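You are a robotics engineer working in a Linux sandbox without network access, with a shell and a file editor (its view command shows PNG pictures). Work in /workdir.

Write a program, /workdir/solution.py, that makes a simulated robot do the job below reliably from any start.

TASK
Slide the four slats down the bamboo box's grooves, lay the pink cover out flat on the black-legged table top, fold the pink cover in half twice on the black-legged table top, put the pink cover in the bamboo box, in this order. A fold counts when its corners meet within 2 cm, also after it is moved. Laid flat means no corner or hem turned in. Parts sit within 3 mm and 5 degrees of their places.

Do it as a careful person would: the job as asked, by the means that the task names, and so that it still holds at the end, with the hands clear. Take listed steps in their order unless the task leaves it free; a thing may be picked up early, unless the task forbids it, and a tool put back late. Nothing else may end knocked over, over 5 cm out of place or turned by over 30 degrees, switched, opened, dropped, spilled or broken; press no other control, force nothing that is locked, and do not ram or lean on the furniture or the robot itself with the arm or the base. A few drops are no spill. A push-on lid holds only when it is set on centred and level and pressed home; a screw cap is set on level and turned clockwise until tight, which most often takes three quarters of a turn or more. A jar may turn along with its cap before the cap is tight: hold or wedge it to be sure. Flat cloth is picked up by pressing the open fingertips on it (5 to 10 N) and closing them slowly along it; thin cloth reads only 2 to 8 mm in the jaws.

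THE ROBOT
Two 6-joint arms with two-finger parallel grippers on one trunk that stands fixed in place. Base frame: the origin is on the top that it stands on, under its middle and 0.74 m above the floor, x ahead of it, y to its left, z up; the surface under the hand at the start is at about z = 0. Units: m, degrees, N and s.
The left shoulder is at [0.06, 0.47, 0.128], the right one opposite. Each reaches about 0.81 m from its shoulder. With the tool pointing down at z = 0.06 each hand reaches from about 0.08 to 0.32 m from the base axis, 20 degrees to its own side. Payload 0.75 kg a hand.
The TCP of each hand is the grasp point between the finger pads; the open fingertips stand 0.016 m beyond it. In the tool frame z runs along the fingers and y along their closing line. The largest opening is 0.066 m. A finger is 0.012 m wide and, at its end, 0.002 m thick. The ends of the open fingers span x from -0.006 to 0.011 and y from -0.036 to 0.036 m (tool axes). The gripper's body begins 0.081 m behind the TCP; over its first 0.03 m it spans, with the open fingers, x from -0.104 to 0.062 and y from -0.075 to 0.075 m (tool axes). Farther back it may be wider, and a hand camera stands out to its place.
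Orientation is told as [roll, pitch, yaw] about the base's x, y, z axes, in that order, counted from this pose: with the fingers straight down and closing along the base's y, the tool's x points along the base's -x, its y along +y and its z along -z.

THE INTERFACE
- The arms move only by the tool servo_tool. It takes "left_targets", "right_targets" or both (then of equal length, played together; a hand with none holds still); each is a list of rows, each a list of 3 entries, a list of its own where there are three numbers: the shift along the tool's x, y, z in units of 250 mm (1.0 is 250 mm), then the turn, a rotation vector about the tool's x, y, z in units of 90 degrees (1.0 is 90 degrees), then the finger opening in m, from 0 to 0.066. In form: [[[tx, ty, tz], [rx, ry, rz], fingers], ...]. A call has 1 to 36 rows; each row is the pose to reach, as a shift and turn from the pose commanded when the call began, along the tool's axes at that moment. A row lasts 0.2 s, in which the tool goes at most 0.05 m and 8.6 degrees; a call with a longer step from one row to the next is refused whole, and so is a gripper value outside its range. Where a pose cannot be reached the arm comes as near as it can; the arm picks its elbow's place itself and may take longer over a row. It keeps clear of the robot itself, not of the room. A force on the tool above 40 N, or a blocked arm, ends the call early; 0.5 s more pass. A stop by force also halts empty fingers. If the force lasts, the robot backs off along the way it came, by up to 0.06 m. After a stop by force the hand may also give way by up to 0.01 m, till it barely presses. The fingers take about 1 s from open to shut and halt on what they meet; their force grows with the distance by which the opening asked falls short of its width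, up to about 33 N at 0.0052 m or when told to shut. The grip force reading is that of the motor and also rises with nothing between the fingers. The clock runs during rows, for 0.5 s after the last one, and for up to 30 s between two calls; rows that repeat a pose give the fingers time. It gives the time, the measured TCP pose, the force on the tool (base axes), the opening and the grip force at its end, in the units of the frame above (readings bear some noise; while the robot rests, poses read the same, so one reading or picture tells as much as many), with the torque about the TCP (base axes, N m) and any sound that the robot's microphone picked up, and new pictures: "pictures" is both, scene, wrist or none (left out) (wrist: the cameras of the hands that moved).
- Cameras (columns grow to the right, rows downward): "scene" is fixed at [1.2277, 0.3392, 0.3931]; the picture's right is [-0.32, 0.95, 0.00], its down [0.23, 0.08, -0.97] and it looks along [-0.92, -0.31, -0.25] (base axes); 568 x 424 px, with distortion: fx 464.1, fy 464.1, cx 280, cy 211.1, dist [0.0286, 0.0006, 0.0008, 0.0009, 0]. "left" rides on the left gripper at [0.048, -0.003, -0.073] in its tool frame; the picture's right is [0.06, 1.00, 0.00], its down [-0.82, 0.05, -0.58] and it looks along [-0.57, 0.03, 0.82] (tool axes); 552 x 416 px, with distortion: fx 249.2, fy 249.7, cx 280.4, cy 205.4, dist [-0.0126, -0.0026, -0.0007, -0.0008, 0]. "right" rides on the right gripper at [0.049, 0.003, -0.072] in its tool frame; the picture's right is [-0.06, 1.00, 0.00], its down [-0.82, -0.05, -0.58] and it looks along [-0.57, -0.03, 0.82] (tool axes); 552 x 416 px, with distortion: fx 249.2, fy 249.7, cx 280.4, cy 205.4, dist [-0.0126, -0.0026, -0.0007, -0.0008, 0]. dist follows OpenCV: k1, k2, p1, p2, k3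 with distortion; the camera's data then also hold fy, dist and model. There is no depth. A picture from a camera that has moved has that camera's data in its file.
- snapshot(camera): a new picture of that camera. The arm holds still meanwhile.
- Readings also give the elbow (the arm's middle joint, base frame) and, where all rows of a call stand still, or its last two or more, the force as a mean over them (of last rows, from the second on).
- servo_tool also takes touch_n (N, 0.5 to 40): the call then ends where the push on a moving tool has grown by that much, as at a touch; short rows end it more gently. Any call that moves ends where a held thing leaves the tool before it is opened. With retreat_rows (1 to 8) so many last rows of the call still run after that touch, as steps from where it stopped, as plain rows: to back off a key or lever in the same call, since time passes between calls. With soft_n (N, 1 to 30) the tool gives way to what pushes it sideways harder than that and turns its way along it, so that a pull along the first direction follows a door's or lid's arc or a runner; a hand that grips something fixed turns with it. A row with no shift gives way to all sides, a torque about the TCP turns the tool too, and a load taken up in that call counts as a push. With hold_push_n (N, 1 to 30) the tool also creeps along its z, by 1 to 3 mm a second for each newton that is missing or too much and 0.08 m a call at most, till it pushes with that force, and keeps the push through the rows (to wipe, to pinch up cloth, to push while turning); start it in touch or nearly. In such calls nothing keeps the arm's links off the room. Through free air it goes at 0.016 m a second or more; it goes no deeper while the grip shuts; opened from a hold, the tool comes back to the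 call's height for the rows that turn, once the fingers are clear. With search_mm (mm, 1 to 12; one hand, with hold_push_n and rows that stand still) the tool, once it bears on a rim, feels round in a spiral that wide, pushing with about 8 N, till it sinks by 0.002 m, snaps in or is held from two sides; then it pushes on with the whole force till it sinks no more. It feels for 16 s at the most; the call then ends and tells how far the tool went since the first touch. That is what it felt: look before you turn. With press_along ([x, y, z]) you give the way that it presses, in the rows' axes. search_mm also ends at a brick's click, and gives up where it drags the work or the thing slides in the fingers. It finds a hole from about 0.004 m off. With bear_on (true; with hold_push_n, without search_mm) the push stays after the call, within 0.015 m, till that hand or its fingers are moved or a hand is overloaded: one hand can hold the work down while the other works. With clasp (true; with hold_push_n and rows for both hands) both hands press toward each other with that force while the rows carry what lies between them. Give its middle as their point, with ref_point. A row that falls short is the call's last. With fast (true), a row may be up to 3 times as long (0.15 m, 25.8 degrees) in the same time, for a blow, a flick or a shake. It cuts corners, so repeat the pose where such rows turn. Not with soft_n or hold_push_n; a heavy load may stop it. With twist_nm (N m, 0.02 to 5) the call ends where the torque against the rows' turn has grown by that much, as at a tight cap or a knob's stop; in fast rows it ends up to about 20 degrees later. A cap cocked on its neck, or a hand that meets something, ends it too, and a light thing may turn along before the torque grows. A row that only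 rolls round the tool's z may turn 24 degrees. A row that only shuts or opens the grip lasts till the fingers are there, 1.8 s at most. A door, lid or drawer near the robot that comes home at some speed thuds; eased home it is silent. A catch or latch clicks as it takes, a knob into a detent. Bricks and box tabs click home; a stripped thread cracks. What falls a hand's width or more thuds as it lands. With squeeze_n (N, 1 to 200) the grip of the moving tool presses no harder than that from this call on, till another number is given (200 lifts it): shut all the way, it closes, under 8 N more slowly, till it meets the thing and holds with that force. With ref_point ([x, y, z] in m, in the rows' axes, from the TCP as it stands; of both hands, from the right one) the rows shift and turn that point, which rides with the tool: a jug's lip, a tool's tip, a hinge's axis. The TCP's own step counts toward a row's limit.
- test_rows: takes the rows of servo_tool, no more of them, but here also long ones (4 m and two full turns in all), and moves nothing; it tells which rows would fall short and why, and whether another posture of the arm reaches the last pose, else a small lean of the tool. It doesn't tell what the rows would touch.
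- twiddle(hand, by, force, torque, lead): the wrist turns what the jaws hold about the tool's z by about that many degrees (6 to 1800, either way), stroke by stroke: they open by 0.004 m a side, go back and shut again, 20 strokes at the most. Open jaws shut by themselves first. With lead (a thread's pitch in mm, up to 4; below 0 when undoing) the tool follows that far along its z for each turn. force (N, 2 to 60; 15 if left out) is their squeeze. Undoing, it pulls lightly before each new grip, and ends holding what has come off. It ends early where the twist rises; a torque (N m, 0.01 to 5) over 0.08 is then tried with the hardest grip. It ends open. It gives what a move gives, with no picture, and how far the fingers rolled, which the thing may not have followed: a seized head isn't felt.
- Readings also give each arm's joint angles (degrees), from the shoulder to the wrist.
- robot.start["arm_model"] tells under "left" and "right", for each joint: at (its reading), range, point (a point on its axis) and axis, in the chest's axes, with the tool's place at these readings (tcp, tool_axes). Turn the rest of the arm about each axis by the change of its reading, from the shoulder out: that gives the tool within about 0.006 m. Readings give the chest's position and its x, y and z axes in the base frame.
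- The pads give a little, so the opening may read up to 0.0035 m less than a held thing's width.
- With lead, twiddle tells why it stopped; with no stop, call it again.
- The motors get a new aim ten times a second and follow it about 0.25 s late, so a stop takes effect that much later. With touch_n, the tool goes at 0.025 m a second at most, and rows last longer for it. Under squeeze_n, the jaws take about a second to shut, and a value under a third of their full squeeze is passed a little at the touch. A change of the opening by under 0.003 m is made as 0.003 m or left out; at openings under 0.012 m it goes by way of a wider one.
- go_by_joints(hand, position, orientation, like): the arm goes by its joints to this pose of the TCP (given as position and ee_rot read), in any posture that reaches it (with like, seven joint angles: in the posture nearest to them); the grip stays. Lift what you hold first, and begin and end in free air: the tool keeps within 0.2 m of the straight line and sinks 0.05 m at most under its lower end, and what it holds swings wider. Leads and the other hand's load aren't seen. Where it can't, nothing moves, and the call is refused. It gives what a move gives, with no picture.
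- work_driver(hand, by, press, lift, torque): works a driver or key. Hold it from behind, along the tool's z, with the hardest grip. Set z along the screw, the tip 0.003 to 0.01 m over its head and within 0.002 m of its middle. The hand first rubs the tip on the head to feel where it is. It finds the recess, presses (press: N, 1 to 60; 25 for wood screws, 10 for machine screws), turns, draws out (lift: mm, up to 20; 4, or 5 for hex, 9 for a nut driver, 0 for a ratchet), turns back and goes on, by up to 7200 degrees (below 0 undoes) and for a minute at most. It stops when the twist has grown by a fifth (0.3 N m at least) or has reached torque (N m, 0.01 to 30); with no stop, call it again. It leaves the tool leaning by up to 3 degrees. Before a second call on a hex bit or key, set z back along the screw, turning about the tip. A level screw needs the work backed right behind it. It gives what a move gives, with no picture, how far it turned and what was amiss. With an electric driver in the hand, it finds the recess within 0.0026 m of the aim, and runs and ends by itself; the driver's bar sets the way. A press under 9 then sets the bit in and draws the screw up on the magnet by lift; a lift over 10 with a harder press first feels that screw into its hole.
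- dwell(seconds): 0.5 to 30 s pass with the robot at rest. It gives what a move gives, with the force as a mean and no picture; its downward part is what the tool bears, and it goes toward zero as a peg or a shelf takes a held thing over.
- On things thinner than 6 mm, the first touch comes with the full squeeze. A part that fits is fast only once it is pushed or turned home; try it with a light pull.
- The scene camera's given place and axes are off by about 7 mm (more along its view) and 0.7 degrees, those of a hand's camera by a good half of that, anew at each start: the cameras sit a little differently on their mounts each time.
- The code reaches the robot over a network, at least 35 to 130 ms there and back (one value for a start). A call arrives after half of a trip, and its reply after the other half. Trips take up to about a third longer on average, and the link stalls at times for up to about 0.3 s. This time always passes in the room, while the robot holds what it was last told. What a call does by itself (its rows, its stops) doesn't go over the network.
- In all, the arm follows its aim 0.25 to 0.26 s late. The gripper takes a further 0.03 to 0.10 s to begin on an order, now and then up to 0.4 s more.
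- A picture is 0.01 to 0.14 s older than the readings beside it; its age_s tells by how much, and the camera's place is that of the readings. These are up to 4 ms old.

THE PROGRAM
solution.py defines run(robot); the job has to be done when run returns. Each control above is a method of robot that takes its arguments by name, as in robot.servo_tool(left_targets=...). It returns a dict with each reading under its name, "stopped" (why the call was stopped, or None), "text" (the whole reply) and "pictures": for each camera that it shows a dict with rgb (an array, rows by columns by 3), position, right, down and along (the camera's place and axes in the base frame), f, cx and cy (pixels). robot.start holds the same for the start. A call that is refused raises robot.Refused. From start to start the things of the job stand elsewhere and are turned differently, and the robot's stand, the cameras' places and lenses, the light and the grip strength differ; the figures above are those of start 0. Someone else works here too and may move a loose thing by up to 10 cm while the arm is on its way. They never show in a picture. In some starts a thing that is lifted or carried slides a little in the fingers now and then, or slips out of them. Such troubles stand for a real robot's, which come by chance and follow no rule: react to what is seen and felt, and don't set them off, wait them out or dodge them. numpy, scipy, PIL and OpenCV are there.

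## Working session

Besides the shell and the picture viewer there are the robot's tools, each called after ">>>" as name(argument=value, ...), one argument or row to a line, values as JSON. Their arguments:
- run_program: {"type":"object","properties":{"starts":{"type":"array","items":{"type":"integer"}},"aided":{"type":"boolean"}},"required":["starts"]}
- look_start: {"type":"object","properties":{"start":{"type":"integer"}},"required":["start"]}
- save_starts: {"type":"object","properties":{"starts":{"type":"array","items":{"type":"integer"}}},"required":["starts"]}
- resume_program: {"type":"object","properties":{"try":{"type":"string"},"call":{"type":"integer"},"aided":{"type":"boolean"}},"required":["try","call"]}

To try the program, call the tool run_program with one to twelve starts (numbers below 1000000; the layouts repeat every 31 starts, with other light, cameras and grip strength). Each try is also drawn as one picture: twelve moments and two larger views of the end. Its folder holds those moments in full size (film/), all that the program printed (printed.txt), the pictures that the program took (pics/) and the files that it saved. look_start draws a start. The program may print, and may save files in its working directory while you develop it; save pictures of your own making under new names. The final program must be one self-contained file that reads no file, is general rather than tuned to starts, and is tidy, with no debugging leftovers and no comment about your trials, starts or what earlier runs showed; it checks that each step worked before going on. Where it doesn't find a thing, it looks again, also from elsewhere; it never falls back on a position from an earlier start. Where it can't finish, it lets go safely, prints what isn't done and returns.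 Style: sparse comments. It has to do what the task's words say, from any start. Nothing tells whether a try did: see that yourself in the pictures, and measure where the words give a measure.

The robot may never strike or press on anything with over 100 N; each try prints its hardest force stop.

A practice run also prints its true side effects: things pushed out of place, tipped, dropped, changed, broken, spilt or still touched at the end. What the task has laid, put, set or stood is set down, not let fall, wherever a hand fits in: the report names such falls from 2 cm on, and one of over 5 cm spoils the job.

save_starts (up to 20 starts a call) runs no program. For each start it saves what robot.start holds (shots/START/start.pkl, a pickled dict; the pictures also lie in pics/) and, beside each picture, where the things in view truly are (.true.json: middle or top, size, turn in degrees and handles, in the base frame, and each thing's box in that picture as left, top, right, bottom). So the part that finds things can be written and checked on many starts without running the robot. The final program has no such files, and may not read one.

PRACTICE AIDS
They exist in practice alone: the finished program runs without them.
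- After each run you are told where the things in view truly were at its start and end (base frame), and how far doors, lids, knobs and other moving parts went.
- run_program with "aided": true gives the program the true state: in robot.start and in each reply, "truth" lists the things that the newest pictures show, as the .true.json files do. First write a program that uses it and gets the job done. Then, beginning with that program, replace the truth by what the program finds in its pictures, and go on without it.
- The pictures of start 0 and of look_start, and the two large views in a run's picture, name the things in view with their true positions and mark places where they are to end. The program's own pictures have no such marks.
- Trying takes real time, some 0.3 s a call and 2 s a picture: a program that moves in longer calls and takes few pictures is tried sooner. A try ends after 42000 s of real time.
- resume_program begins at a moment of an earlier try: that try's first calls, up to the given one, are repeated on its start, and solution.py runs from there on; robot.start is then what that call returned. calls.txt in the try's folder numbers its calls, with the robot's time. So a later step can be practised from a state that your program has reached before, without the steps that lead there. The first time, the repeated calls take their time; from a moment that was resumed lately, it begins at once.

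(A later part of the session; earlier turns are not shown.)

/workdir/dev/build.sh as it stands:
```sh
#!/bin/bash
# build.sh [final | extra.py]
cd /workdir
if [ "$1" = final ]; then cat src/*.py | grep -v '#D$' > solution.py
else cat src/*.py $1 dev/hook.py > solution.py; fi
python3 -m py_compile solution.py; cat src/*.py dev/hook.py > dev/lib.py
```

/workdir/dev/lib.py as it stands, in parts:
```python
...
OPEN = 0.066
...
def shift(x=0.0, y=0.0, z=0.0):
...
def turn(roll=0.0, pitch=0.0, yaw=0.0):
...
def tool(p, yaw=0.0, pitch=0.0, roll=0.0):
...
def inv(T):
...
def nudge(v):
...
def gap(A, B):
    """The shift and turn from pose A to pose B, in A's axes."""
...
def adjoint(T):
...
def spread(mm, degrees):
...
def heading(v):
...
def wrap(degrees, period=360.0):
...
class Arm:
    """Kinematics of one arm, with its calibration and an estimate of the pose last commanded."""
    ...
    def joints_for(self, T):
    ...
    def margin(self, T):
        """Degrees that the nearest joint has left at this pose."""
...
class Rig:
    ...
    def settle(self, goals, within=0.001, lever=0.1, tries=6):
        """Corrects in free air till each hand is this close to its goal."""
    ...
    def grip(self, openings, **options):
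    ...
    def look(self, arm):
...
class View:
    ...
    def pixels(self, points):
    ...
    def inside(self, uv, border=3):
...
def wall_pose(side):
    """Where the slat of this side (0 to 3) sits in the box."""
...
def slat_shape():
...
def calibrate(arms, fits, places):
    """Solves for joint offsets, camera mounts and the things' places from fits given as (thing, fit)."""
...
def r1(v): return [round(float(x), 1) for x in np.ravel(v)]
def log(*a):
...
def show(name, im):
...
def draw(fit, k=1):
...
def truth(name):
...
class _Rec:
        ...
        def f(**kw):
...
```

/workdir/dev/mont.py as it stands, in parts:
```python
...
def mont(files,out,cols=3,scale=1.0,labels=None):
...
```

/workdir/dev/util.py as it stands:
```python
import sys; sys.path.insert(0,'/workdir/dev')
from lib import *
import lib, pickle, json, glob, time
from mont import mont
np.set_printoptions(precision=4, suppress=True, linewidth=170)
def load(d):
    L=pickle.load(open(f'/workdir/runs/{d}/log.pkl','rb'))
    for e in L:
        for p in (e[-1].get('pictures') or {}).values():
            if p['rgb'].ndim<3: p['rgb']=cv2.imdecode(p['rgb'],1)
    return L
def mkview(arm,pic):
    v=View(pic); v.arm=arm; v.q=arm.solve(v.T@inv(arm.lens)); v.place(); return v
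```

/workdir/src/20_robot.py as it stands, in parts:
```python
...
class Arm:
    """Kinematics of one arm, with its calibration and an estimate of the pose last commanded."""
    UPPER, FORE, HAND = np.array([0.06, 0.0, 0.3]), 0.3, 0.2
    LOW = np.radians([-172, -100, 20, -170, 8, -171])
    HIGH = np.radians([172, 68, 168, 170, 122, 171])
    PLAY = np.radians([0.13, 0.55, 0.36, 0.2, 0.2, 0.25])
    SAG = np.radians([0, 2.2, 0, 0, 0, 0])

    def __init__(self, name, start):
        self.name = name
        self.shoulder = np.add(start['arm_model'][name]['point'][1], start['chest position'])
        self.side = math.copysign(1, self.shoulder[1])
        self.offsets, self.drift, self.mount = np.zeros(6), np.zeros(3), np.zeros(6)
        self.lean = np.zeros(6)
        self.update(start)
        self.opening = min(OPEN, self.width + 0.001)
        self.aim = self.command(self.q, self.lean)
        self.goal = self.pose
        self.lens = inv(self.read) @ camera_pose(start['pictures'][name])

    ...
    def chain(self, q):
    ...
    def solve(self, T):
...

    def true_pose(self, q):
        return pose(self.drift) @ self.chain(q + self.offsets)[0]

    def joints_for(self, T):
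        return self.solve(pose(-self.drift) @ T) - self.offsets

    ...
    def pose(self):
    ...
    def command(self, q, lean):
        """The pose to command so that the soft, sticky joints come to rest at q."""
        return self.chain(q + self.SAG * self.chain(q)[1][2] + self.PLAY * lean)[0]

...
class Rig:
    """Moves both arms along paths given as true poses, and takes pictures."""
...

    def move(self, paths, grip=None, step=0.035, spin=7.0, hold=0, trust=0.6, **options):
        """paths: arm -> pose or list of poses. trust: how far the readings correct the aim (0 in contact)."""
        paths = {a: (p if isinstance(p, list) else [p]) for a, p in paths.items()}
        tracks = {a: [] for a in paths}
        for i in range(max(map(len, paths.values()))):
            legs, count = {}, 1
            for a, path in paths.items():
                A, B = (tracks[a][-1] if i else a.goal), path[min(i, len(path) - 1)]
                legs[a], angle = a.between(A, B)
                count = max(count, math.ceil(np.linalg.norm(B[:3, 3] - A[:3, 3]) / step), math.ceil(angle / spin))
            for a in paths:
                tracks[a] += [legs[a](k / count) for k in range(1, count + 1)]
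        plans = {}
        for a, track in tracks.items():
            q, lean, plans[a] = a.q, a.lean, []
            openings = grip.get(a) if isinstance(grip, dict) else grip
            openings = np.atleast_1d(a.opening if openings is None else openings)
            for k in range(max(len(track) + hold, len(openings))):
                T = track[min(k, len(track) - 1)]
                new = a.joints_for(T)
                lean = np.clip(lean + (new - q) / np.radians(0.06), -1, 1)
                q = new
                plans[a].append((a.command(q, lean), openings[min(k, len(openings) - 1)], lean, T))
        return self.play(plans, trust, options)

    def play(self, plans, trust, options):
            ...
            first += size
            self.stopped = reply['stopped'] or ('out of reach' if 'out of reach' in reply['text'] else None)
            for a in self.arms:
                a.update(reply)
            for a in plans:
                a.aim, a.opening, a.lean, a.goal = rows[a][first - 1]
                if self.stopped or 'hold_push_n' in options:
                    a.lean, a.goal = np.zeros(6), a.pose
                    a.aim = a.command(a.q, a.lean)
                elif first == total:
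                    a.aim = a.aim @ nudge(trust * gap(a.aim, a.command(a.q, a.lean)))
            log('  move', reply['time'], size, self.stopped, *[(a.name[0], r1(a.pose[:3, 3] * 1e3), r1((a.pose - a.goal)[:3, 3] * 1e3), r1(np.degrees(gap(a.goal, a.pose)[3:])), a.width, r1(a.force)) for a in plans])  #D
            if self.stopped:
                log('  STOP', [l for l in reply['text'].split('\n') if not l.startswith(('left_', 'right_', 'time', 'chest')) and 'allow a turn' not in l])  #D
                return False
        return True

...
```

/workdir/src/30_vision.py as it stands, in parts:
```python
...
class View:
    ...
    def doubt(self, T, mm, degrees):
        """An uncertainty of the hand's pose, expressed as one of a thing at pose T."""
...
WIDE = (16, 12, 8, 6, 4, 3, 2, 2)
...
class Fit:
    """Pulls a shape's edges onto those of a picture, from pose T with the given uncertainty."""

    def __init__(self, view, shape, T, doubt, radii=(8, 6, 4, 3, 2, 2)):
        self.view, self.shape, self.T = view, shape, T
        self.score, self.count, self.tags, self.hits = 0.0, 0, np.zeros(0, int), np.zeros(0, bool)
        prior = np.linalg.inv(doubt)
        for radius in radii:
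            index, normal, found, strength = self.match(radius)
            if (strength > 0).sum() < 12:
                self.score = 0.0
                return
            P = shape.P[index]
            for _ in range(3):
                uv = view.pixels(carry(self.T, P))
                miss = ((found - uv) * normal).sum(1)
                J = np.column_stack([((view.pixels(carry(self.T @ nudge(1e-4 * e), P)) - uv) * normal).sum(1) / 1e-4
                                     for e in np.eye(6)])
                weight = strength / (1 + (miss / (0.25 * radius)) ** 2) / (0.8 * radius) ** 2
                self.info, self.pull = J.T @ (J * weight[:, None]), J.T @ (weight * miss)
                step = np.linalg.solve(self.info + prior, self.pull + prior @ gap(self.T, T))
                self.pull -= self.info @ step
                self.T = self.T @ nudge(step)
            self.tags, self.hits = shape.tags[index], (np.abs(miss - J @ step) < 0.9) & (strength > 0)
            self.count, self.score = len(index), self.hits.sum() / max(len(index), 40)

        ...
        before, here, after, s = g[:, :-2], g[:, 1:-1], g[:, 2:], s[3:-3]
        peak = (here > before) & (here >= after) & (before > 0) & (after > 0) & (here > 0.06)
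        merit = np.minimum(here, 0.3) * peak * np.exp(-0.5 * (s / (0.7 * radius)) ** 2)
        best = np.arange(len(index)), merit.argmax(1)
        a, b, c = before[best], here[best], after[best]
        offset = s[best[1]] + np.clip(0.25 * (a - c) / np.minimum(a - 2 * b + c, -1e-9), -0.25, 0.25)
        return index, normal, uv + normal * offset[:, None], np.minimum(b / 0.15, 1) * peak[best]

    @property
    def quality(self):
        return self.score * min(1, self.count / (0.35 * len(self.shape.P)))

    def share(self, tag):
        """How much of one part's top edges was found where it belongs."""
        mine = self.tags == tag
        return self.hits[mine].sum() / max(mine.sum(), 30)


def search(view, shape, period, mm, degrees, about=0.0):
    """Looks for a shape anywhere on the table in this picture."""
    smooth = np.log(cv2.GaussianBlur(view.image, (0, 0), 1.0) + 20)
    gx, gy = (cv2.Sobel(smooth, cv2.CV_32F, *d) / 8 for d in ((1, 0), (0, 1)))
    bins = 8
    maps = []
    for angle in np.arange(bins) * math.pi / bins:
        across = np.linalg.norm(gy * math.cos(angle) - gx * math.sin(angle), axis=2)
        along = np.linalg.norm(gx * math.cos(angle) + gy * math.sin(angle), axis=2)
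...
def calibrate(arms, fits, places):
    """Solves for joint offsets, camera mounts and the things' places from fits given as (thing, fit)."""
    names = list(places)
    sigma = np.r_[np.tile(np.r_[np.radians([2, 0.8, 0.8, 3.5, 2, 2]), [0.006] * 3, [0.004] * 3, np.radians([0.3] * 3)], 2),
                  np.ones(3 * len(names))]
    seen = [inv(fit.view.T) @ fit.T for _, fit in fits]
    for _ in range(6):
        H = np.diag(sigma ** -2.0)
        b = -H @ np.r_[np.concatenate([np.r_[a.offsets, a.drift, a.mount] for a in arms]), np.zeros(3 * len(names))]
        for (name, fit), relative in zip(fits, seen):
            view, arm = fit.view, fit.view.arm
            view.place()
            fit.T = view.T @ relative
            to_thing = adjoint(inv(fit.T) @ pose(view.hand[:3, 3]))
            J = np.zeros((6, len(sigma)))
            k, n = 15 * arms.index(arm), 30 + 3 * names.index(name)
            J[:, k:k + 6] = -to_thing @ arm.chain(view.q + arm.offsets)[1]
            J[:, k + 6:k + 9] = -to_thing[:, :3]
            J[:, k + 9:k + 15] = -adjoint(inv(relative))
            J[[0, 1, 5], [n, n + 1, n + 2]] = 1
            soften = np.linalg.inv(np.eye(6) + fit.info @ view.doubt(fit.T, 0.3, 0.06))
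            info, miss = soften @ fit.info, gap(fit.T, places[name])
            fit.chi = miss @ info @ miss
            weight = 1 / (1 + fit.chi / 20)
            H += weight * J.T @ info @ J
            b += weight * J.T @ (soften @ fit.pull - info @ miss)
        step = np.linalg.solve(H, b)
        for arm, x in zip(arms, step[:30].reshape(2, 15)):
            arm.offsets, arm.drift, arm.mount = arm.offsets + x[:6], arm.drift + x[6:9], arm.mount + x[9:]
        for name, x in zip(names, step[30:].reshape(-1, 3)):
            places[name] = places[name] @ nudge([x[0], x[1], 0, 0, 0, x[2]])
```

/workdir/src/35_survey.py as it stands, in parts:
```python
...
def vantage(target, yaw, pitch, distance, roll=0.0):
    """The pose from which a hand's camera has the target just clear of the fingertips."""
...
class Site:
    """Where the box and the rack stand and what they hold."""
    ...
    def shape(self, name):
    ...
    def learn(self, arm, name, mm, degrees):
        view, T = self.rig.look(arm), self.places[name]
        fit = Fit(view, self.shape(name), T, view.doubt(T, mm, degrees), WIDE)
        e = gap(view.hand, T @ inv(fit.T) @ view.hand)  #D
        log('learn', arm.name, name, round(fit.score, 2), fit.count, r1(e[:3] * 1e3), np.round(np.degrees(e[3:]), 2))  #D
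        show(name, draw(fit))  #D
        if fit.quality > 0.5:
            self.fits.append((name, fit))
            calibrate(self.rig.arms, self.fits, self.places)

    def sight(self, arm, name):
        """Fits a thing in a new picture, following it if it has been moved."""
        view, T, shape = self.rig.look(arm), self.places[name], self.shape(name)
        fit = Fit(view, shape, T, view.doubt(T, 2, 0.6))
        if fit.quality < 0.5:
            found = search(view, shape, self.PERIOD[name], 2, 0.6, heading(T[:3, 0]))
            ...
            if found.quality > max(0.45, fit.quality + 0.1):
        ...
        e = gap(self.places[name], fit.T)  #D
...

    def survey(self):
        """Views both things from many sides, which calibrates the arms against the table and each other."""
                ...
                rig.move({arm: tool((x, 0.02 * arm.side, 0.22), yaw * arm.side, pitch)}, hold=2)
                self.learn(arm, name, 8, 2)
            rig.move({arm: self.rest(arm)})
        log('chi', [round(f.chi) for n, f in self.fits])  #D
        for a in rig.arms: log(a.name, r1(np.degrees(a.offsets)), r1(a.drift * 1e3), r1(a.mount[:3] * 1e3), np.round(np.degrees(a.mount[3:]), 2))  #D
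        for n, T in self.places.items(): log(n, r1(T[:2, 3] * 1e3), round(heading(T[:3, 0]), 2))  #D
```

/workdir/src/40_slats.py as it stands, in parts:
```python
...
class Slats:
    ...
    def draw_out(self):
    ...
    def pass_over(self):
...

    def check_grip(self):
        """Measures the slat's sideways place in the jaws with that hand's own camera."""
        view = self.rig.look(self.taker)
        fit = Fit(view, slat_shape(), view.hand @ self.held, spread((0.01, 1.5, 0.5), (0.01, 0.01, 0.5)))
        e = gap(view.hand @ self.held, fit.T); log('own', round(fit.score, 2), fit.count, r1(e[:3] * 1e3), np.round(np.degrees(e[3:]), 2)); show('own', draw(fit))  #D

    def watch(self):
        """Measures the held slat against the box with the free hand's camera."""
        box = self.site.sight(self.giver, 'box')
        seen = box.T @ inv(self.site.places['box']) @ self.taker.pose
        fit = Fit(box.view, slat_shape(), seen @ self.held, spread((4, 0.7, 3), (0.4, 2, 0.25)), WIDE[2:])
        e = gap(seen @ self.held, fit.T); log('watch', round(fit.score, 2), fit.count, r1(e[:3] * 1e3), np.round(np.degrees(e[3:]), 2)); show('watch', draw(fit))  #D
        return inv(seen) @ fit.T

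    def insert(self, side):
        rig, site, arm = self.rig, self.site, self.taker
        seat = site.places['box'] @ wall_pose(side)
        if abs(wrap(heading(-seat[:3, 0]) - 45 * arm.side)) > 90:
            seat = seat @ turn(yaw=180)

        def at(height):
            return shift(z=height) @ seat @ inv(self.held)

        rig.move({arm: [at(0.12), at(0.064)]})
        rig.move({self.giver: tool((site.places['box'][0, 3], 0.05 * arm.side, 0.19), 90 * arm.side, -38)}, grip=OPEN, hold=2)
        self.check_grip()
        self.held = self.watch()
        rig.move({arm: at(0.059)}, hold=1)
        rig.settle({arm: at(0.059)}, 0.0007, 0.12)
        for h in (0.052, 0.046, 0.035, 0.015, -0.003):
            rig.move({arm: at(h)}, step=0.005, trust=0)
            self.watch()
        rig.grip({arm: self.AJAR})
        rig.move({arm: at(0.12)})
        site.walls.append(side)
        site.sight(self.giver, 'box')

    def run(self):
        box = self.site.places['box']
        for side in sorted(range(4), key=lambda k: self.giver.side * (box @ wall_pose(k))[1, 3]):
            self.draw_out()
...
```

```bash
cd /workdir && python3 - <<'EOF'
def sub(p,*pairs):
    s=open(p).read()
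    for a,b in pairs:
        assert s.count(a)==1,(a,s.count(a))
        s=s.replace(a,b)
    open(p,'w').write(s)
open('dev/ed.py','w').write('''def sub(p,*pairs):
    p='/workdir/src/'+p; s=open(p).read()
    for a,b in pairs:
        assert s.count(a)==1,(a,s.count(a))
        s=s.replace(a,b)
    open(p,'w').write(s)
''')
sub('src/20_robot.py',
('''    PLAY = np.radians([0.13, 0.55, 0.36, 0.2, 0.2, 0.25])
    SAG = np.radians([0, 2.2, 0, 0, 0, 0])
''',''),
("self.offsets, self.drift, self.mount = np.zeros(6), np.zeros(3), np.zeros(6)","self.offsets, self.base, self.mount = np.zeros((3, 6))"),
('''        return pose(self.drift) @ self.chain(q + self.offsets)[0]
''','''        return self.stand @ self.chain(q + self.offsets)[0]
'''),
('''    def true_pose(self, q):''','''    @property
    def stand(self):
        return pose(self.shoulder) @ nudge(self.base) @ pose(-self.shoulder)

    def true_pose(self, q):'''),
("self.solve(pose(-self.drift) @ T)","self.solve(inv(self.stand) @ T)"),
('''        return self.chain(q + self.SAG * self.chain(q)[1][2] + self.PLAY * lean)[0]''',
'''        reach = -self.chain(q)[1][2, 1]
        sag, play = [0, -3.0 * reach, 0, 0, 0, 0], np.array([0.17, 0.45 + 1.1 * abs(reach), 0.5, 0.2, 0.26, 0.23])
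        return self.chain(q + np.radians(sag + play * lean))[0]'''),
("def move(self, paths, grip=None, step=0.035, spin=7.0, hold=0, trust=0.6, **options):","def move(self, paths, grip=None, step=0.035, spin=7.0, hold=0, trust=0.5, slack=1.0, **options):"),
('''        """paths: arm -> pose or list of poses. trust: how far the readings correct the aim (0 in contact)."""''',
'''        """paths: arm -> pose or poses. trust: how far the readings correct the aim. slack: share of friction made up."""'''),
("plans[a].append((a.command(q, lean), openings","plans[a].append((a.command(q, slack * lean), openings"),
('''                a.aim = a.command(a.q, a.lean)
            if not self.move(far, hold=1, trust=1.0):''','''                a.aim = a.command(a.q, 0.6 * a.lean)
            if not self.move(far, hold=1, trust=1.0, slack=0.6):'''))
sub('src/30_vision.py',
('''    def __init__(self, view, shape, T, doubt, radii=(8, 6, 4, 3, 2, 2)):
        self.view, self.shape, self.T = view, shape, T''','''    def __init__(self, view, shape, T, doubt, radii=(8, 6, 4, 3, 2, 2), start=np.zeros(6)):
        self.view, self.shape, self.T = view, shape, T @ nudge(start)'''),
('''def search(view,''','''def best_fit(view, shape, T, doubt, good=0.75, tries=10):
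    """Fits from several starting poses until one is good."""
    fits = [Fit(view, shape, T, doubt)]
    for start in np.random.default_rng(0).multivariate_normal(np.zeros(6), doubt, tries):
        if fits[-1].score > good:
            break
        fits.append(Fit(view, shape, T, doubt, WIDE, start * (len(fits) > 1)))
    return max(fits, key=lambda f: f.score)


def search(view,'''),
("np.radians([2, 0.8, 0.8, 3.5, 2, 2]), [0.006] * 3, [0.004] * 3, np.radians([0.3] * 3)], 2),","np.radians([1.5, 0.5, 0.5, 3.5, 2, 2]), [0.005, 0.005, 0.003],\n                                np.radians([0.3] * 3), [0.004] * 3, np.radians([0.3] * 3)], 2),"),
("np.r_[a.offsets, a.drift, a.mount]","np.r_[a.offsets, a.base, a.mount]"),
('''            to_thing = adjoint(inv(fit.T) @ pose(view.hand[:3, 3]))
''',''),
("k, n = 15 * arms.index(arm), 30 + 3 * names.index(name)","k, n = 18 * arms.index(arm), 36 + 3 * names.index(name)"),
("-to_thing @ arm.chain","-adjoint(inv(fit.T) @ pose(view.hand[:3, 3])) @ arm.chain"),
('''            J[:, k + 6:k + 9] = -to_thing[:, :3]
            J[:, k + 9:k + 15] =''','''            J[:, k + 6:k + 12] = -adjoint(inv(fit.T) @ pose(arm.shoulder))
            J[:, k + 12:k + 18] ='''),
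('''step[:30].reshape(2, 15)):
            arm.offsets, arm.drift, arm.mount = arm.offsets + x[:6], arm.drift + x[6:9], arm.mount + x[9:]''','''step[:36].reshape(2, 3, 6)):
            arm.offsets, arm.base, arm.mount = x + [arm.offsets, arm.base, arm.mount]'''),
("step[30:]","step[36:]"),
("    for _ in range(6):\n        H =","    for softness in (1e4, 1e3, 100, 30, 20, 20):\n        H ="),
("fit.chi / 20)","fit.chi / softness)"))
sub('src/35_survey.py',
("        fit = Fit(view, self.shape(name), T, view.doubt(T, mm, degrees), WIDE)","        fit = best_fit(view, self.shape(name), T, view.doubt(T, mm, degrees), tries=20)"),
("        if fit.quality > 0.5:\n            self.fits","        if fit.score > 0.64 and fit.quality > 0.45:\n            self.fits"),
("r1(a.drift * 1e3)","r1(a.base[:3] * 1e3), np.round(np.degrees(a.base[3:]), 2)"),
("fit = Fit(view, shape, T, view.doubt(T, 2, 0.6))","fit = best_fit(view, shape, T, view.doubt(T, 2, 0.5), 0.65, 4)"),
("self.learn(arm, name, 8, 2)","self.learn(arm, name, 10, 1.5)"))
EOF
dev/build.sh; cd dev; cat > t8.py <<'EOF'
from util import *
# replay the survey offline from a log
class Replay:
    def __init__(s,L): s.L=L; s.i=1; s.start=L[0][2]; s.last=s.start
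    def servo_tool(s,**kw): return dict(s.last,stopped=None,text='')
    def snapshot(s,camera):
        while s.L[s.i][0]!='snapshot': s.last=s.L[s.i][2]; s.i+=1
        s.i+=1; assert s.L[s.i-1][1]['camera']==camera; return s.L[s.i-1][2]
if __name__=='__main__':
    lib.show=lambda *a:None
    rig=Rig(Replay(load('008_start1'))); site=Site(rig); site.survey()
    print('\n'.join(l for l in lib._DBG if l[0]!=' '))
EOF
time python3 t8.py
```

```text
find {'box': (np.float64(0.38), 724, 1512), 'rack': (np.float64(0.78), 1090, 1532)}
find {'box': (np.float64(0.85), 656, 1512)}
learn left rack 0.86 1013 [5.5, -0.9, 4.2] [-0.1  -1.38  0.64]
learn right box 0.8 684 [1.9, 0.6, -0.4] [ 0.3  -0.07 -0.06]
learn left rack 0.88 851 [4.3, 0.7, 3.2] [-0.36 -0.57  0.1 ]
learn right box 0.81 559 [-2.8, 2.1, -2.3] [-0.14  0.16  0.  ]
learn left rack 0.86 834 [-2.7, -1.7, -0.8] [-0.49  0.43 -0.11]
learn right box 0.83 541 [1.1, 1.5, 0.4] [ 0.29 -0.08 -0.01]
learn left rack 0.89 790 [0.6, -0.1, -0.7] [-0.06 -0.22  0.01]
learn right box 0.79 510 [0.3, -0.3, 0.3] [ 0.01 -0.11  0.11]
learn right box 0.82 529 [-1.5, 0.3, -0.4] [0.06 0.36 0.03]
learn left rack 0.82 848 [0.7, -0.7, -0.2] [-0.18 -0.09  0.09]
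learn right box 0.87 571 [-0.6, -1.0, -0.1] [-0.14  0.11 -0.12]
learn left rack 0.84 867 [0.0, -0.6, 0.5] [-0.2  -0.32  0.09]
learn right box 0.83 548 [0.0, -0.3, -0.1] [-0.07  0.02 -0.02]
learn right rack 0.71 848 [-1.1, 26.9, -1.0] [-0.42 -0.11 -0.74]
learn right rack 0.71 1065 [13.4, -3.6, 1.0] [-0.52 -1.4  -0.  ]
learn right rack 0.78 731 [-0.6, -3.1, -1.2] [-0.57  0.11  0.02]
learn left box 0.8 779 [-4.2, 2.0, 0.7] [ 0.09  0.52 -0.3 ]
learn left box 0.78 621 [-3.0, 1.1, 0.0] [0.07 0.29 0.07]
learn left box 0.88 562 [-1.2, 0.2, -1.7] [ 0.19  0.24 -0.21]
chi [26, 1, 3, 2, 4, 0, 6, 1, 2, 3, 2, 4, 3, 8, 1, 4, 230, 5, 5, 4, 4]
left [0.7, -0.5, 0.5, -3.2, -1.9, 1.5] [0.8, -0.3, 1.9] [-0.16  0.23  0.03] [2.5, -3.5, -0.4] [-0.19  0.02  0.03]
right [1.6, 0.2, -0.1, -5.9, -0.3, -0.4] [-1.8, -0.4, -0.5] [-0.12 -0.08  0.07] [4.3, -1.1, -5.5] [-0.13  0.02 -0.02]
rack [385.4, 274.8] -4.36
box [304.4, -404.8] -0.58
real	0m7.249s
user	0m7.132s
sys	0m0.204s
```

```bash
cd /workdir && python3 - <<'EOF'
import sys; sys.path.insert(0,'dev')
from ed import sub
sub('35_survey.py',
("self.learn(arm, name, 10, 1.5)","self.learn(arm, name, 14, 1.2)"),
("        log('chi',","""        for k, (name, fit) in enumerate(self.fits):
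            again = Fit(fit.view, fit.shape, self.places[name], fit.view.doubt(self.places[name], 2, 0.5))
            self.fits[k] = name, max(fit, again, key=lambda f: f.score)
        calibrate(rig.arms, self.fits, self.places)
        log('chi',"""))
s=open('src/40_slats.py').read()
i=s.index('    def check_grip')
s=s[:i]+'''    def check_grip(self):
        """Measures the slat's sideways place in the jaws with that hand's own camera."""
        view = self.rig.look(self.taker)
        fit = Fit(view, slat_shape(), view.hand @ self.held, spread((0.01, 1.5, 0.01), (0.01, 0.01, 0.7)))
        e = gap(view.hand @ self.held, fit.T); log('own', round(fit.score, 2), fit.count, r1(e[:3] * 1e3), np.round(np.degrees(e[3:]), 2)); show('own', draw(fit))  #D
        if fit.score > 0.5:
            self.held = inv(view.hand) @ fit.T

    def watch(self):
        """Measures the held slat against the box with the free hand's camera."""
        box = self.site.sight(self.giver, 'box')
        seen = box.T @ inv(self.box) @ self.taker.pose
        fit = best_fit(box.view, slat_shape(), seen @ self.held, spread((3, 0.5, 3), (0.3, 2, 0.15)), 0.6, 5)
        e = gap(seen @ self.held, fit.T); log('watch', round(fit.score, 2), fit.count, r1(e[:3] * 1e3), np.round(np.degrees(e[3:]), 2)); show('watch', draw(fit))  #D
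        e = gap(self.seat, self.box @ inv(box.T) @ fit.T); log('   est', r1(e[:3] * 1e3), r1(np.degrees(e[3:])), 'true', [(t['centre'], t['yaw'], t['tilt']) for t in truth('side slat') if t['centre'][1] < -0.2 and np.linalg.norm(np.subtract(t['centre'][:2], self.seat[:2, 3])) < 0.05], [t['centre'][:2] for t in truth('bamboo box')])  #D
        return inv(seen) @ fit.T

    def rehearse(self, side):
        """Sights the box from just above where the next slat goes, in the posture that will insert it."""
        arm = self.taker
        flip = turn(yaw=180 * (abs(wrap(heading(-(self.site.places['box'] @ wall_pose(side))[:3, 0]) - 45 * arm.side)) > 90))
        seat = self.site.places['box'] @ wall_pose(side) @ flip
        self.rig.move({arm: seat @ vantage((0.02, 0, 0), 180, 15, 0.25)}, grip=OPEN, hold=2)
        self.box = self.site.sight(arm, 'box').T
        self.seat = self.box @ wall_pose(side) @ flip

    def insert(self, side):
        rig, site, arm = self.rig, self.site, self.taker

        def at(height):
            return self.seat @ shift(z=height) @ inv(self.held)

        rig.move({arm: [at(0.12), at(0.066)]})
        rig.move({self.giver: tool((self.box[0, 3], self.box[1, 3] - 0.27 * arm.side, 0.17), 90 * arm.side, -45)}, grip=OPEN, hold=2)
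        self.check_grip()
        self.held = self.watch()
        rig.move({arm: at(0.058)}, hold=1)
        rig.settle({arm: at(0.058)}, 0.0007, 0.12)
        self.watch()
        for h in (0.046, 0.035):
            rig.move({arm: at(h)}, step=0.003, trust=0)
            self.watch()
        rig.move({arm: at(-0.003)}, step=0.006, trust=0)
        self.watch()
        rig.grip({arm: self.AJAR})
        rig.move({arm: at(0.12)})
        site.walls.append(side)

    def run(self):
        box = self.site.places['box']
        for side in sorted(range(4), key=lambda k: self.giver.side * (box @ wall_pose(k))[1, 3]):
            self.draw_out()
            self.rehearse(side)
            self.pass_over()
            self.insert(side)


'''
open('src/40_slats.py','w').write(s)
EOF
dev/build.sh; cd dev; python3 - <<'EOF'
from util import *
st=pickle.load(open('/workdir/shots/1/start.pkl','rb'))
L,R=Arm('left',st),Arm('right',st)
for y,z,p in ((-.13,.17,-45),(-.13,.2,-40),(-.15,.17,-50),(-.1,.17,-45)):
    T=tool((.305,y,z),-90,p); print(round(L.margin(T)),r1(np.degrees(L.joints_for(T))))
    v=mkview(L,st['pictures']['left']); v.T=T@L.lens; print(v.pixels([[.18,-.275,.062],[.18,-.275,0],[.18,-.275,.12],[.18,-.525,.06],[.18,-.525,.12]]).round().tolist())
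EOF
```

```text
33 [-61.9, 35.0, 60.3, -27.3, 46.6, 40.2]
[[153.0, 112.0], [161.0, 57.0], [145.0, 169.0], [212.0, 180.0], [209.0, 210.0]]
27 [-62.5, 38.1, 46.8, -20.0, 59.9, 32.1]
[[160.0, 104.0], [170.0, 56.0], [151.0, 154.0], [213.0, 183.0], [209.0, 213.0]]
31 [-62.3, 37.1, 59.1, -32.2, 41.9, 43.7]
[[139.0, 83.0], [146.0, 18.0], [132.0, 148.0], [209.0, 158.0], [207.0, 190.0]]
36 [-60.2, 29.0, 70.6, -30.5, 43.7, 45.1]
[[166.0, 127.0], [172.0, 77.0], [159.0, 178.0], [215.0, 184.0], [212.0, 212.0]]
```

```bash
cd /workdir && sed -i 's/self.box\[1, 3\] - 0.27 \* arm.side, 0.17), 90 \* arm.side, -45)/self.box[1, 3] - 0.26 * arm.side, 0.17), 90 * arm.side, -51)/' src/40_slats.py && dev/build.sh
```

```text
(no output)
```

>>> run_program(
  starts=[1,2,15,9],
  aided=true,
)

```text
start 1: the program ran to its end; ended at 272 s after 189 calls; force stops 0; side effects: none; picture: runs/010_start1/film.png
truly, at the start (base frame, m): side slat middle [0.386, 0.354, 0.034], turned -4.0 degrees; side slat middle [0.383, 0.304, 0.034], turned -4.0 degrees; side slat middle [0.379, 0.254, 0.034], turned -4.0 degrees; side slat middle [0.376, 0.204, 0.034], turned -4.0 degrees; pink cover middle [0.355, -0.059, 0.021], its own corners [[0.281, 0.054, 0.04], [0.318, -0.106, 0.003], [0.369, -0.193, 0.003], [0.449, 0.079, 0.01]], 32% lying open; black-legged table top top [0.29, -0.05, 0.0], turned -90.0 degrees; bamboo box top [0.305, -0.4, 0.009], turned 0.0 degrees; bamboo box middle [0.305, -0.4, 0.031], turned -90.0 degrees; yellow t-shirt middle [0.594, -0.5, 0.035], its own corners (two of the hem, then the upper outer ends) [[0.513, -0.495, 0.002], [0.589, -0.477, 0.001], [0.61, -0.598, 0.001], [0.533, -0.427, 0.003]], the middle of its top edge [0.686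, -0.552, 0.002], 17% lying open; slat insert middle [0.381, 0.279, 0.012], turned -94.0 degrees
truly, at the end (base frame, m): side slat middle [0.304, -0.275, 0.069], turned 180.0 degrees; side slat middle [0.181, -0.403, 0.061], turned 90.0 degrees; side slat middle [0.43, -0.399, 0.069], turned 90.0 degrees; side slat middle [0.305, -0.525, 0.035], turned -180.0 degrees; pink cover middle [0.355, -0.059, 0.021], its own corners [[0.281, 0.054, 0.04], [0.318, -0.106, 0.003], [0.369, -0.193, 0.003], [0.449, 0.079, 0.01]], 32% lying open; black-legged table top top [0.29, -0.05, 0.0], turned -90.0 degrees; bamboo box top [0.305, -0.4, 0.009], turned 0.0 degrees; bamboo box middle [0.305, -0.4, 0.031], turned -90.0 degrees; yellow t-shirt middle [0.594, -0.5, 0.035], its own corners (two of the hem, then the upper outer ends) [[0.513, -0.495, 0.002], [0.589, -0.477, 0.001], [0.61, -0.598, 0.001], [0.533, -0.427, 0.003]], the middle of its top edge [0.686, -0.552, 0.002], 17% lying open

start 2: the program ran to its end; ended at 271 s after 184 calls; force stops 0; side effects: none; picture: runs/010_start2/film.png
truly, at the start (base frame, m): side slat middle [0.296, 0.347, 0.034], turned 19.0 degrees; side slat middle [0.313, 0.3, 0.034], turned 19.0 degrees; side slat middle [0.329, 0.252, 0.034], turned 19.0 degrees; side slat middle [0.345, 0.205, 0.034], turned 19.0 degrees; pink cover middle [0.355, -0.059, 0.021], its own corners [[0.281, 0.054, 0.04], [0.318, -0.106, 0.003], [0.369, -0.193, 0.003], [0.449, 0.079, 0.01]], 32% lying open; black-legged table top top [0.29, -0.05, 0.0], turned -90.0 degrees; bamboo box top [0.305, -0.4, 0.009], turned 0.0 degrees; slat insert middle [0.321, 0.276, 0.012], turned -71.0 degrees; bamboo box middle [0.305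, -0.4, 0.031], turned -90.0 degrees; yellow t-shirt middle [0.594, -0.5, 0.035], its own corners (two of the hem, then the upper outer ends) [[0.513, -0.495, 0.002], [0.589, -0.477, 0.001], [0.61, -0.598, 0.001], [0.533, -0.427, 0.003]], the middle of its top edge [0.686, -0.552, 0.002], 17% lying open
truly, at the end (base frame, m): side slat middle [0.306, -0.275, 0.069], turned 180.0 degrees; side slat middle [0.43, -0.399, 0.069], turned 90.0 degrees; side slat middle [0.18, -0.399, 0.069], turned 90.0 degrees; side slat middle [0.304, -0.524, 0.035], turned 180.0 degrees; pink cover middle [0.355, -0.059, 0.021], its own corners [[0.281, 0.054, 0.04], [0.318, -0.106, 0.003], [0.369, -0.193, 0.003], [0.449, 0.079, 0.01]], 32% lying open; black-legged table top top [0.29, -0.05, 0.0], turned -90.0 degrees; bamboo box top [0.305, -0.4, 0.009], turned 0.0 degrees; bamboo box middle [0.305, -0.4, 0.031], turned -90.0 degrees; yellow t-shirt middle [0.594, -0.5, 0.035], its own corners (two of the hem, then the upper outer ends) [[0.513, -0.495, 0.002], [0.589, -0.477, 0.001], [0.61, -0.598, 0.001], [0.533, -0.427, 0.003]], the middle of its top edge [0.686, -0.552, 0.002], 17% lying open

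start 15: the program ran to its end; ended at 291 s after 186 calls; force stops 0; side effects: none; picture: runs/010_start15/film.png
truly, at the start (base frame, m): side slat middle [0.342, 0.339, 0.034], turned -29.0 degrees; side slat middle [0.318, 0.295, 0.034], turned -29.0 degrees; side slat middle [0.294, 0.251, 0.034], turned -29.0 degrees; side slat middle [0.27, 0.207, 0.034], turned -29.0 degrees; pink cover middle [0.355, -0.059, 0.021], its own corners [[0.281, 0.054, 0.04], [0.318, -0.106, 0.003], [0.369, -0.193, 0.003], [0.449, 0.079, 0.01]], 32% lying open; black-legged table top top [0.29, -0.05, 0.0], turned -90.0 degrees; bamboo box top [0.305, -0.4, 0.009], turned 0.0 degrees; bamboo box middle [0.305, -0.4, 0.031], turned -90.0 degrees; yellow t-shirt middle [0.594, -0.5, 0.035], its own corners (two of the hem, then the upper outer ends) [[0.513, -0.495, 0.002], [0.589, -0.477, 0.001], [0.61, -0.598, 0.001], [0.533, -0.427, 0.003]], the middle of its top edge [0.686, -0.552, 0.002], 17% lying open; slat insert middle [0.306, 0.273, 0.012], turned -119.0 degrees
truly, at the end (base frame, m): side slat middle [0.304, -0.273, 0.061], turned -180.0 degrees; side slat middle [0.182, -0.401, 0.061], turned 90.0 degrees; side slat middle [0.433, -0.4, 0.069], turned 90.0 degrees; side slat middle [0.307, -0.524, 0.069], turned -180.0 degrees; pink cover middle [0.355, -0.059, 0.021], its own corners [[0.281, 0.054, 0.04], [0.318, -0.106, 0.003], [0.369, -0.193, 0.003], [0.449, 0.079, 0.01]], 32% lying open; black-legged table top top [0.29, -0.05, 0.0], turned -90.0 degrees; bamboo box top [0.308, -0.399, 0.009], turned 0.0 degrees; bamboo box middle [0.308, -0.399, 0.031], turned -90.0 degrees; yellow t-shirt middle [0.594, -0.5, 0.035],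 its own corners (two of the hem, then the upper outer ends) [[0.513, -0.495, 0.002], [0.589, -0.477, 0.001], [0.61, -0.598, 0.001], [0.533, -0.427, 0.003]], the middle of its top edge [0.686, -0.552, 0.002], 17% lying open; slat insert middle [0.306, 0.273, 0.012], turned -119.0 degrees

start 9: the program ran to its end; ended at 280 s after 190 calls; force stops 0; side effects: none; picture: runs/010_start9/film.png
truly, at the start (base frame, m): side slat middle [0.268, 0.339, 0.034], turned 24.0 degrees; side slat middle [0.289, 0.293, 0.034], turned 24.0 degrees; side slat middle [0.309, 0.248, 0.034], turned 24.0 degrees; side slat middle [0.33, 0.202, 0.034], turned 24.0 degrees; pink cover middle [0.355, -0.059, 0.021], its own corners [[0.281, 0.054, 0.04], [0.318, -0.106, 0.003], [0.369, -0.193, 0.003], [0.449, 0.079, 0.01]], 32% lying open; bamboo box top [0.305, -0.4, 0.009], turned 0.0 degrees; bamboo box middle [0.305, -0.4, 0.031], turned -90.0 degrees; slat insert middle [0.299, 0.271, 0.012], turned -66.0 degrees; yellow t-shirt middle [0.594, -0.5, 0.035], its own corners (two of the hem, then the upper outer ends) [[0.513, -0.495, 0.002], [0.589, -0.477, 0.001], [0.61, -0.598, 0.001], [0.533, -0.427, 0.003]], the middle of its top edge [0.686, -0.552, 0.002], 17% lying open
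truly, at the end (base frame, m): side slat middle [0.308, -0.272, 0.085], turned -180.0 degrees; side slat middle [0.433, -0.399, 0.069], turned 90.0 degrees; side slat middle [0.182, -0.4, 0.069], turned 90.0 degrees; side slat middle [0.309, -0.523, 0.069], turned -180.0 degrees; pink cover middle [0.355, -0.059, 0.021], its own corners [[0.281, 0.054, 0.04], [0.318, -0.106, 0.003], [0.369, -0.193, 0.003], [0.449, 0.079, 0.01]], 32% lying open; black-legged table top top [0.29, -0.05, 0.0], turned -90.0 degrees; bamboo box top [0.307, -0.398, 0.009], turned 0.0 degrees; bamboo box middle [0.307, -0.398, 0.031], turned -90.0 degrees; yellow t-shirt middle [0.594, -0.5, 0.035], its own corners (two of the hem, then the upper outer ends) [[0.513, -0.495, 0.002], [0.589, -0.477, 0.001], [0.61, -0.598, 0.001], [0.533, -0.427, 0.003]], the middle of its top edge [0.686, -0.552, 0.002], 17% lying open; slat insert middle [0.299, 0.271, 0.012], turned -66.0 degrees
```

```bash
cd /workdir/runs; for s in 1 2 15 9; do echo == $s; grep -E '^(chi)' 010_start$s/dbg.txt; grep -E '^   est' 010_start$s/dbg.txt | awk 'NR%5==2||NR%5==3' | cut -c4-120; done
```

```text
== 1
chi [1, 2, 5, 2, 3, 0, 5, 1, 3, 3, 3, 5, 5, 6, 1, 2, 11, 5, 5, 4, 4]
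est [0.2, 0.4, 57.3] [-0.0, -0.5, 0.0] true [([0.306, -0.526, 0.092], -180.0, 1)] [[0.305, -0.4]]
est [1.5, 0.3, 43.7] [0.1, -2.9, 0.0] true [([0.305, -0.525, 0.079], -180.0, 3)] [[0.305, -0.4]]
est [0.1, -0.1, 57.4] [0.0, -0.5, 0.1] true [([0.429, -0.399, 0.092], 90.0, 0)] [[0.305, -0.4]]
est [1.0, 0.0, 44.2] [0.4, 0.6, -0.1] true [([0.429, -0.399, 0.078], 90.0, 3)] [[0.305, -0.4]]
est [1.4, 0.1, 59.4] [0.1, 0.2, 0.0] true [([0.179, -0.403, 0.091], 90.0, 0)] [[0.305, -0.4]]
est [-0.3, -1.1, 50.4] [-0.0, 1.4, 0.5] true [([0.18, -0.404, 0.081], 90.0, 4)] [[0.305, -0.4]]
est [-0.9, 1.5, 56.2] [0.3, -0.2, -0.3] true [([0.306, -0.276, 0.09], 180.0, 1)] [[0.305, -0.4]]
est [-1.5, -1.0, 53.2] [-0.3, 0.7, 0.5] true [([0.306, -0.273, 0.087], -180.0, 1)] [[0.305, -0.4]]
== 2
chi [4, 1, 22, 3, 1, 1, 9, 1, 2, 5, 1, 3, 2, 2, 12, 0, 4, 7, 3, 3, 2]
est [-0.4, 0.1, 59.9] [0.1, 0.7, -0.0] true [([0.307, -0.525, 0.096], 180.0, 0)] [[0.305, -0.4]]
est [0.0, 0.5, 50.4] [-0.1, -0.0, 0.2] true [([0.306, -0.525, 0.085], -180.0, 0)] [[0.305, -0.4]]
est [-0.5, 0.2, 58.2] [0.2, 0.2, -0.0] true [([0.18, -0.401, 0.092], 90.0, 0)] [[0.304, -0.4]]
est [0.6, 0.4, 48.7] [-0.2, 0.9, -0.1] true [([0.18, -0.4, 0.082], 90.0, 2)] [[0.304, -0.4]]
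est [-0.2, -0.1, 58.9] [-0.1, -0.0, -0.1] true [([0.43, -0.402, 0.091], 90.0, 0)] [[0.304, -0.4]]
est [0.4, -0.7, 53.6] [-0.5, 0.9, 0.3] true [([0.431, -0.401, 0.087], 90.0, 1)] [[0.304, -0.4]]
est [-0.4, -0.2, 59.9] [-0.1, 0.2, 0.2] true [([0.305, -0.275, 0.093], -180.0, 0)] [[0.305, -0.4]]
est [-0.1, -0.1, 47.6] [0.1, -2.1, -0.2] true [([0.305, -0.275, 0.081], 180.0, 2)] [[0.305, -0.4]]
== 15
chi [2, 1, 4, 4, 3, 2, 9, 1, 3, 5, 1, 1, 3, 2, 9, 1, 12, 6, 4, 5, 2, 3]
est [-0.1, -0.4, 59.2] [0.1, 0.8, 0.1] true [([0.307, -0.525, 0.095], -180.0, 0)] [[0.305, -0.4]]
est [1.2, -0.1, 46.7] [-0.2, 0.5, -0.0] true [([0.305, -0.525, 0.083], -180.0, 1)] [[0.305, -0.4]]
est [-1.9, 0.9, 58.5] [-0.2, -0.1, 0.2] true [([0.428, -0.401, 0.093], 90.0, 0)] [[0.305, -0.4]]
est [0.7, -1.5, 50.1] [-0.4, -0.4, -0.3] true [([0.43, -0.399, 0.085], 90.0, 0)] [[0.305, -0.4]]
est [1.1, 0.4, 57.8] [0.1, 0.9, 0.1] true [([0.18, -0.404, 0.089], 90.0, 0)] [[0.307, -0.4]]
est [1.6, -2.2, 53.4] [-0.7, 0.6, -0.3] true [([0.183, -0.403, 0.087], 90.0, 1)] [[0.307, -0.4]]
est [-1.8, 0.1, 57.4] [0.1, -0.0, 0.1] true [([0.305, -0.274, 0.091], -180.0, 0)] [[0.307, -0.399]]
est [3.3, 0.8, 53.1] [-0.2, -0.5, -0.2] true [([0.302, -0.274, 0.087], 180.0, 1)] [[0.307, -0.399]]
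== 9
chi [4, 2, 8, 1, 1, 1, 7, 1, 3, 6, 3, 0, 5, 2, 30, 3, 4, 2, 2, 3, 2, 2]
est [-0.5, -0.0, 57.9] [0.0, -0.4, 0.1] true [([0.307, -0.525, 0.093], -180.0, 0)] [[0.305, -0.4]]
est [1.7, -0.6, 42.5] [0.2, -3.5, -0.1] true [([0.305, -0.525, 0.077], 180.0, 4)] [[0.305, -0.4]]
est [-0.2, -0.1, 58.5] [-0.1, 0.2, 0.2] true [([0.179, -0.4, 0.091], 90.0, 1)] [[0.305, -0.4]]
est [2.7, -1.3, 52.4] [-0.1, 1.2, -0.1] true [([0.18, -0.399, 0.085], 90.0, 3)] [[0.305, -0.4]]
est [0.3, -0.1, 58.1] [0.1, 0.1, 0.1] true [([0.43, -0.399, 0.092], 90.0, 0)] [[0.305, -0.4]]
est [0.0, -1.5, 50.4] [-0.2, -0.2, -0.5] true [([0.431, -0.4, 0.085], 89.0, 1)] [[0.305, -0.4]]
est [-0.2, 0.4, 57.8] [0.2, -0.0, 0.1] true [([0.306, -0.274, 0.09], -180.0, 0)] [[0.307, -0.399]]
est [-0.9, -1.0, 52.5] [-0.3, 0.2, -0.0] true [([0.307, -0.273, 0.085], -180.0, 0)] [[0.307, -0.399]]
```

```bash
cd /workdir/runs; grep -E '^   est|^  move|STOP' 010_start2/dbg.txt | awk '/est/{c++} c>=6 && c<=10' | cut -c1-150 | head -24; for s in 1 2 15 9; do grep -E '^   est' 010_start$s/dbg.txt | awk 'NR%5==4||NR%5==0' | sed 's/.*true//' | paste - - | sed 's/\[\[[^]]*\]\]//g'; done
```

```text
   est [-0.5, 0.5, 65.3] [0.6, -0.1, -0.2] true [([0.18, -0.401, 0.1], 90.0, 1)] [[0.304, -0.4]]
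  move 148.6 2 None ('r', [186.0, -399.5, 103.4], [-0.5, -0.1, -0.9], [0.6, -0.1, -0.4], 0.0048, [-0.1, -0.5, 2.1])
  move 149.6 2 None ('r', [186.3, -399.2, 103.0], [-0.2, 0.2, -1.2], [0.1, 0.0, 0.0], 0.0048, [2.9, 0.6, 0.0])
  move 150.6 2 None ('r', [186.3, -399.4, 103.9], [-0.2, 0.0, -0.3], [0.1, 0.0, 0.1], 0.0048, [1.1, 1.6, 1.2])
   est [-0.5, 0.2, 58.2] [0.2, 0.2, -0.0] true [([0.18, -0.401, 0.092], 90.0, 0)] [[0.304, -0.4]]
  move 152.2 5 None ('r', [186.1, -398.0, 93.0], [-0.4, 1.3, 0.7], [-0.3, 0.3, -0.0], 0.0052, [-0.6, -0.2, 3.7])
   est [0.6, 0.4, 48.7] [-0.2, 0.9, -0.1] true [([0.18, -0.4, 0.082], 90.0, 2)] [[0.304, -0.4]]
  move 153.7 4 None ('r', [185.9, -397.3, 79.6], [-0.7, 2.1, -1.7], [0.2, 0.1, -0.0], 0.0048, [-0.4, 1.7, 3.3])
   est [2.0, 0.7, 32.1] [0.2, 3.2, 0.1] true [([0.18, -0.399, 0.071], 90.0, 7)] [[0.304, -0.4]]
  move 154.9 7 out of reach ('r', [185.9, -397.3, 78.2], [0.0, 0.0, 0.0], [0.0, 0.0, 0.0], 0.0048, [-7.2, -5.1, 22.2])
  STOP ["right hand out of reach, approached as far as the arm can: row 2 (row 2: the arm would meet the robot's body; short by 0.007 m and 0.0 degree
   est [1.7, 0.6, 30.3] [0.1, 2.6, 0.1] true [([0.18, -0.399, 0.069], 90.0, 8)] [[0.304, -0.4]]
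  move 156.2 1 None ('r', [188.0, -397.3, 75.6], [2.1, 0.1, -2.6], [-0.5, -0.2, 0.0], 0.0289, [4.1, 1.5, 3.2])
  move 157.4 3 None ('r', [185.7, -400.0, 159.6], [-0.7, -0.5, -6.7], [0.6, -0.4, 0.3], 0.03, [1.8, 0.7, -2.3])
  move 161.9 20 None ('l', [303.2, 270.7, 179.7], [-1.8, -1.0, -4.2], [-0.0, 0.2, -0.4], 0.0659, [3.3, -1.8, 1.1])
  move 164.3 9 None ('l', [404.7, 333.0, 46.3], [0.2, -1.4, -0.3], [0.1, -0.0, 0.2], 0.03, [1.2, -0.8, 2.0])
  move 165.5 1 None ('l', [404.8, 333.2, 44.5], [0.3, -1.2, -2.1], [0.1, 0.1, 0.2], 0.0048, [0.2, -0.4, 4.0])
  move 166.9 4 None ('l', [404.3, 333.9, 117.7], [-0.2, -0.5, -3.9], [-0.2, 0.3, -0.2], 0.0048, [0.2, -0.1, -3.5])
  move 169.4 10 None ('r', [439.0, -376.2, 195.3], [2.0, -1.1, -3.9], [0.1, -0.1, 0.4], 0.0659, [-3.7, -0.4, -2.5])
  move 172.5 12 None ('l', [301.9, 23.8, 175.1], [1.9, 0.8, 2.1], [0.1, 0.2, 0.2], 0.0048, [-3.2, 5.1, -2.2])
  move 175.0 10 None ('r', [362.4, -116.5, 268.2], [-1.2, 0.3, -1.8], [-0.1, -0.4, 0.1], 0.0659, [-4.4, -2.5, -2.5])
  move 177.5 9 None ('r', [299.7, -73.1, 177.0], [-0.6, -0.5, 1.5], [0.2, -0.1, -0.1], 0.03, [0.0, 0.8, 2.1])
  move 178.4 2 None ('r', [299.7, -72.9, 174.1], [-0.5, -0.3, -1.4], [0.2, -0.1, 0.0], 0.03, [0.5, 0.4, 2.4])
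  move 179.4 2 None ('r', [299.7, -72.6, 174.3], [-0.5, 0.0, -1.2], [0.2, -0.0, 0.0], 0.03, [-2.5, -3.2, -1.7])
 [([0.306, -0.525, 0.068], 180.0, 4)] 	 [([0.305, -0.525, 0.035], -180.0, 0)] 
 [([0.43, -0.399, 0.069], 90.0, 8)] 	 [([0.43, -0.399, 0.069], 90.0, 8)] 
 [([0.18, -0.403, 0.07], 90.0, 9)] 	 [([0.181, -0.403, 0.061], 90.0, 13)] 
 [([0.306, -0.273, 0.087], -180.0, 1)] 	 [([0.306, -0.275, 0.086], -179.0, 6)] 
 [([0.306, -0.525, 0.085], -180.0, 0)] 	 [([0.305, -0.525, 0.064], 180.0, 3)] 
 [([0.18, -0.399, 0.071], 90.0, 7)] 	 [([0.18, -0.399, 0.069], 90.0, 8)] 
 [([0.432, -0.401, 0.087], 90.0, 1)] 	 [([0.431, -0.401, 0.086], 91.0, 6)] 
 [([0.306, -0.275, 0.069], 180.0, 8)] 	 [([0.306, -0.275, 0.069], 180.0, 8)] 
 [([0.305, -0.525, 0.073], -180.0, 6)] 	 [([0.304, -0.525, 0.069], -180.0, 8)] 
 [([0.431, -0.4, 0.075], 90.0, 5)] 	 [([0.432, -0.4, 0.069], 90.0, 8)] 
 [([0.183, -0.403, 0.087], 90.0, 1)] 	 [([0.183, -0.403, 0.087], 90.0, 1)] 
 [([0.303, -0.274, 0.087], 180.0, 1)] 	 [([0.303, -0.274, 0.061], -180.0, 13)] 
 [([0.306, -0.524, 0.069], 180.0, 8)] 	 [([0.306, -0.524, 0.069], 180.0, 8)] 
 [([0.18, -0.399, 0.085], 90.0, 2)] 	 [([0.18, -0.399, 0.085], 90.0, 2)] 
 [([0.431, -0.4, 0.07], 90.0, 8)] 	 [([0.432, -0.399, 0.069], 90.0, 8)] 
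 [([0.307, -0.273, 0.085], -180.0, 0)] 	 [([0.308, -0.272, 0.085], -180.0, 0)] 
```

```bash
cd /workdir/dev; python3 - <<'EOF'
from util import *
L=load('010_start1')
# closest views of posts
best=[]
for i,(k,kw,rep) in enumerate(L):
    if k=='snapshot':
        p=rep['pictures'][kw['camera']]; v=View(p)
        for sx in (-1,1):
            for sy in (-1,1):
                P=np.array([.305+sx*.125,-.4+sy*.125,.045]); uv=v.pixels(P); d=np.linalg.norm(P-v.T[:3,3])
                if v.inside(uv,35) and uv[1]<135 and i<75: best.append((d,i,uv,v))
best.sort(key=lambda b:b[0]); ims=[]
for d,i,uv,v in best[:6]:
    ims.append(cv2.resize(cv2.getRectSubPix(v.rgb[...,::-1].copy(),(110,110),tuple(uv)),None,fx=4,fy=4,interpolation=cv2.INTER_CUBIC))
mont(ims,'/tmp/m.png',3,1)
EOF
```

```text
(no output)
```

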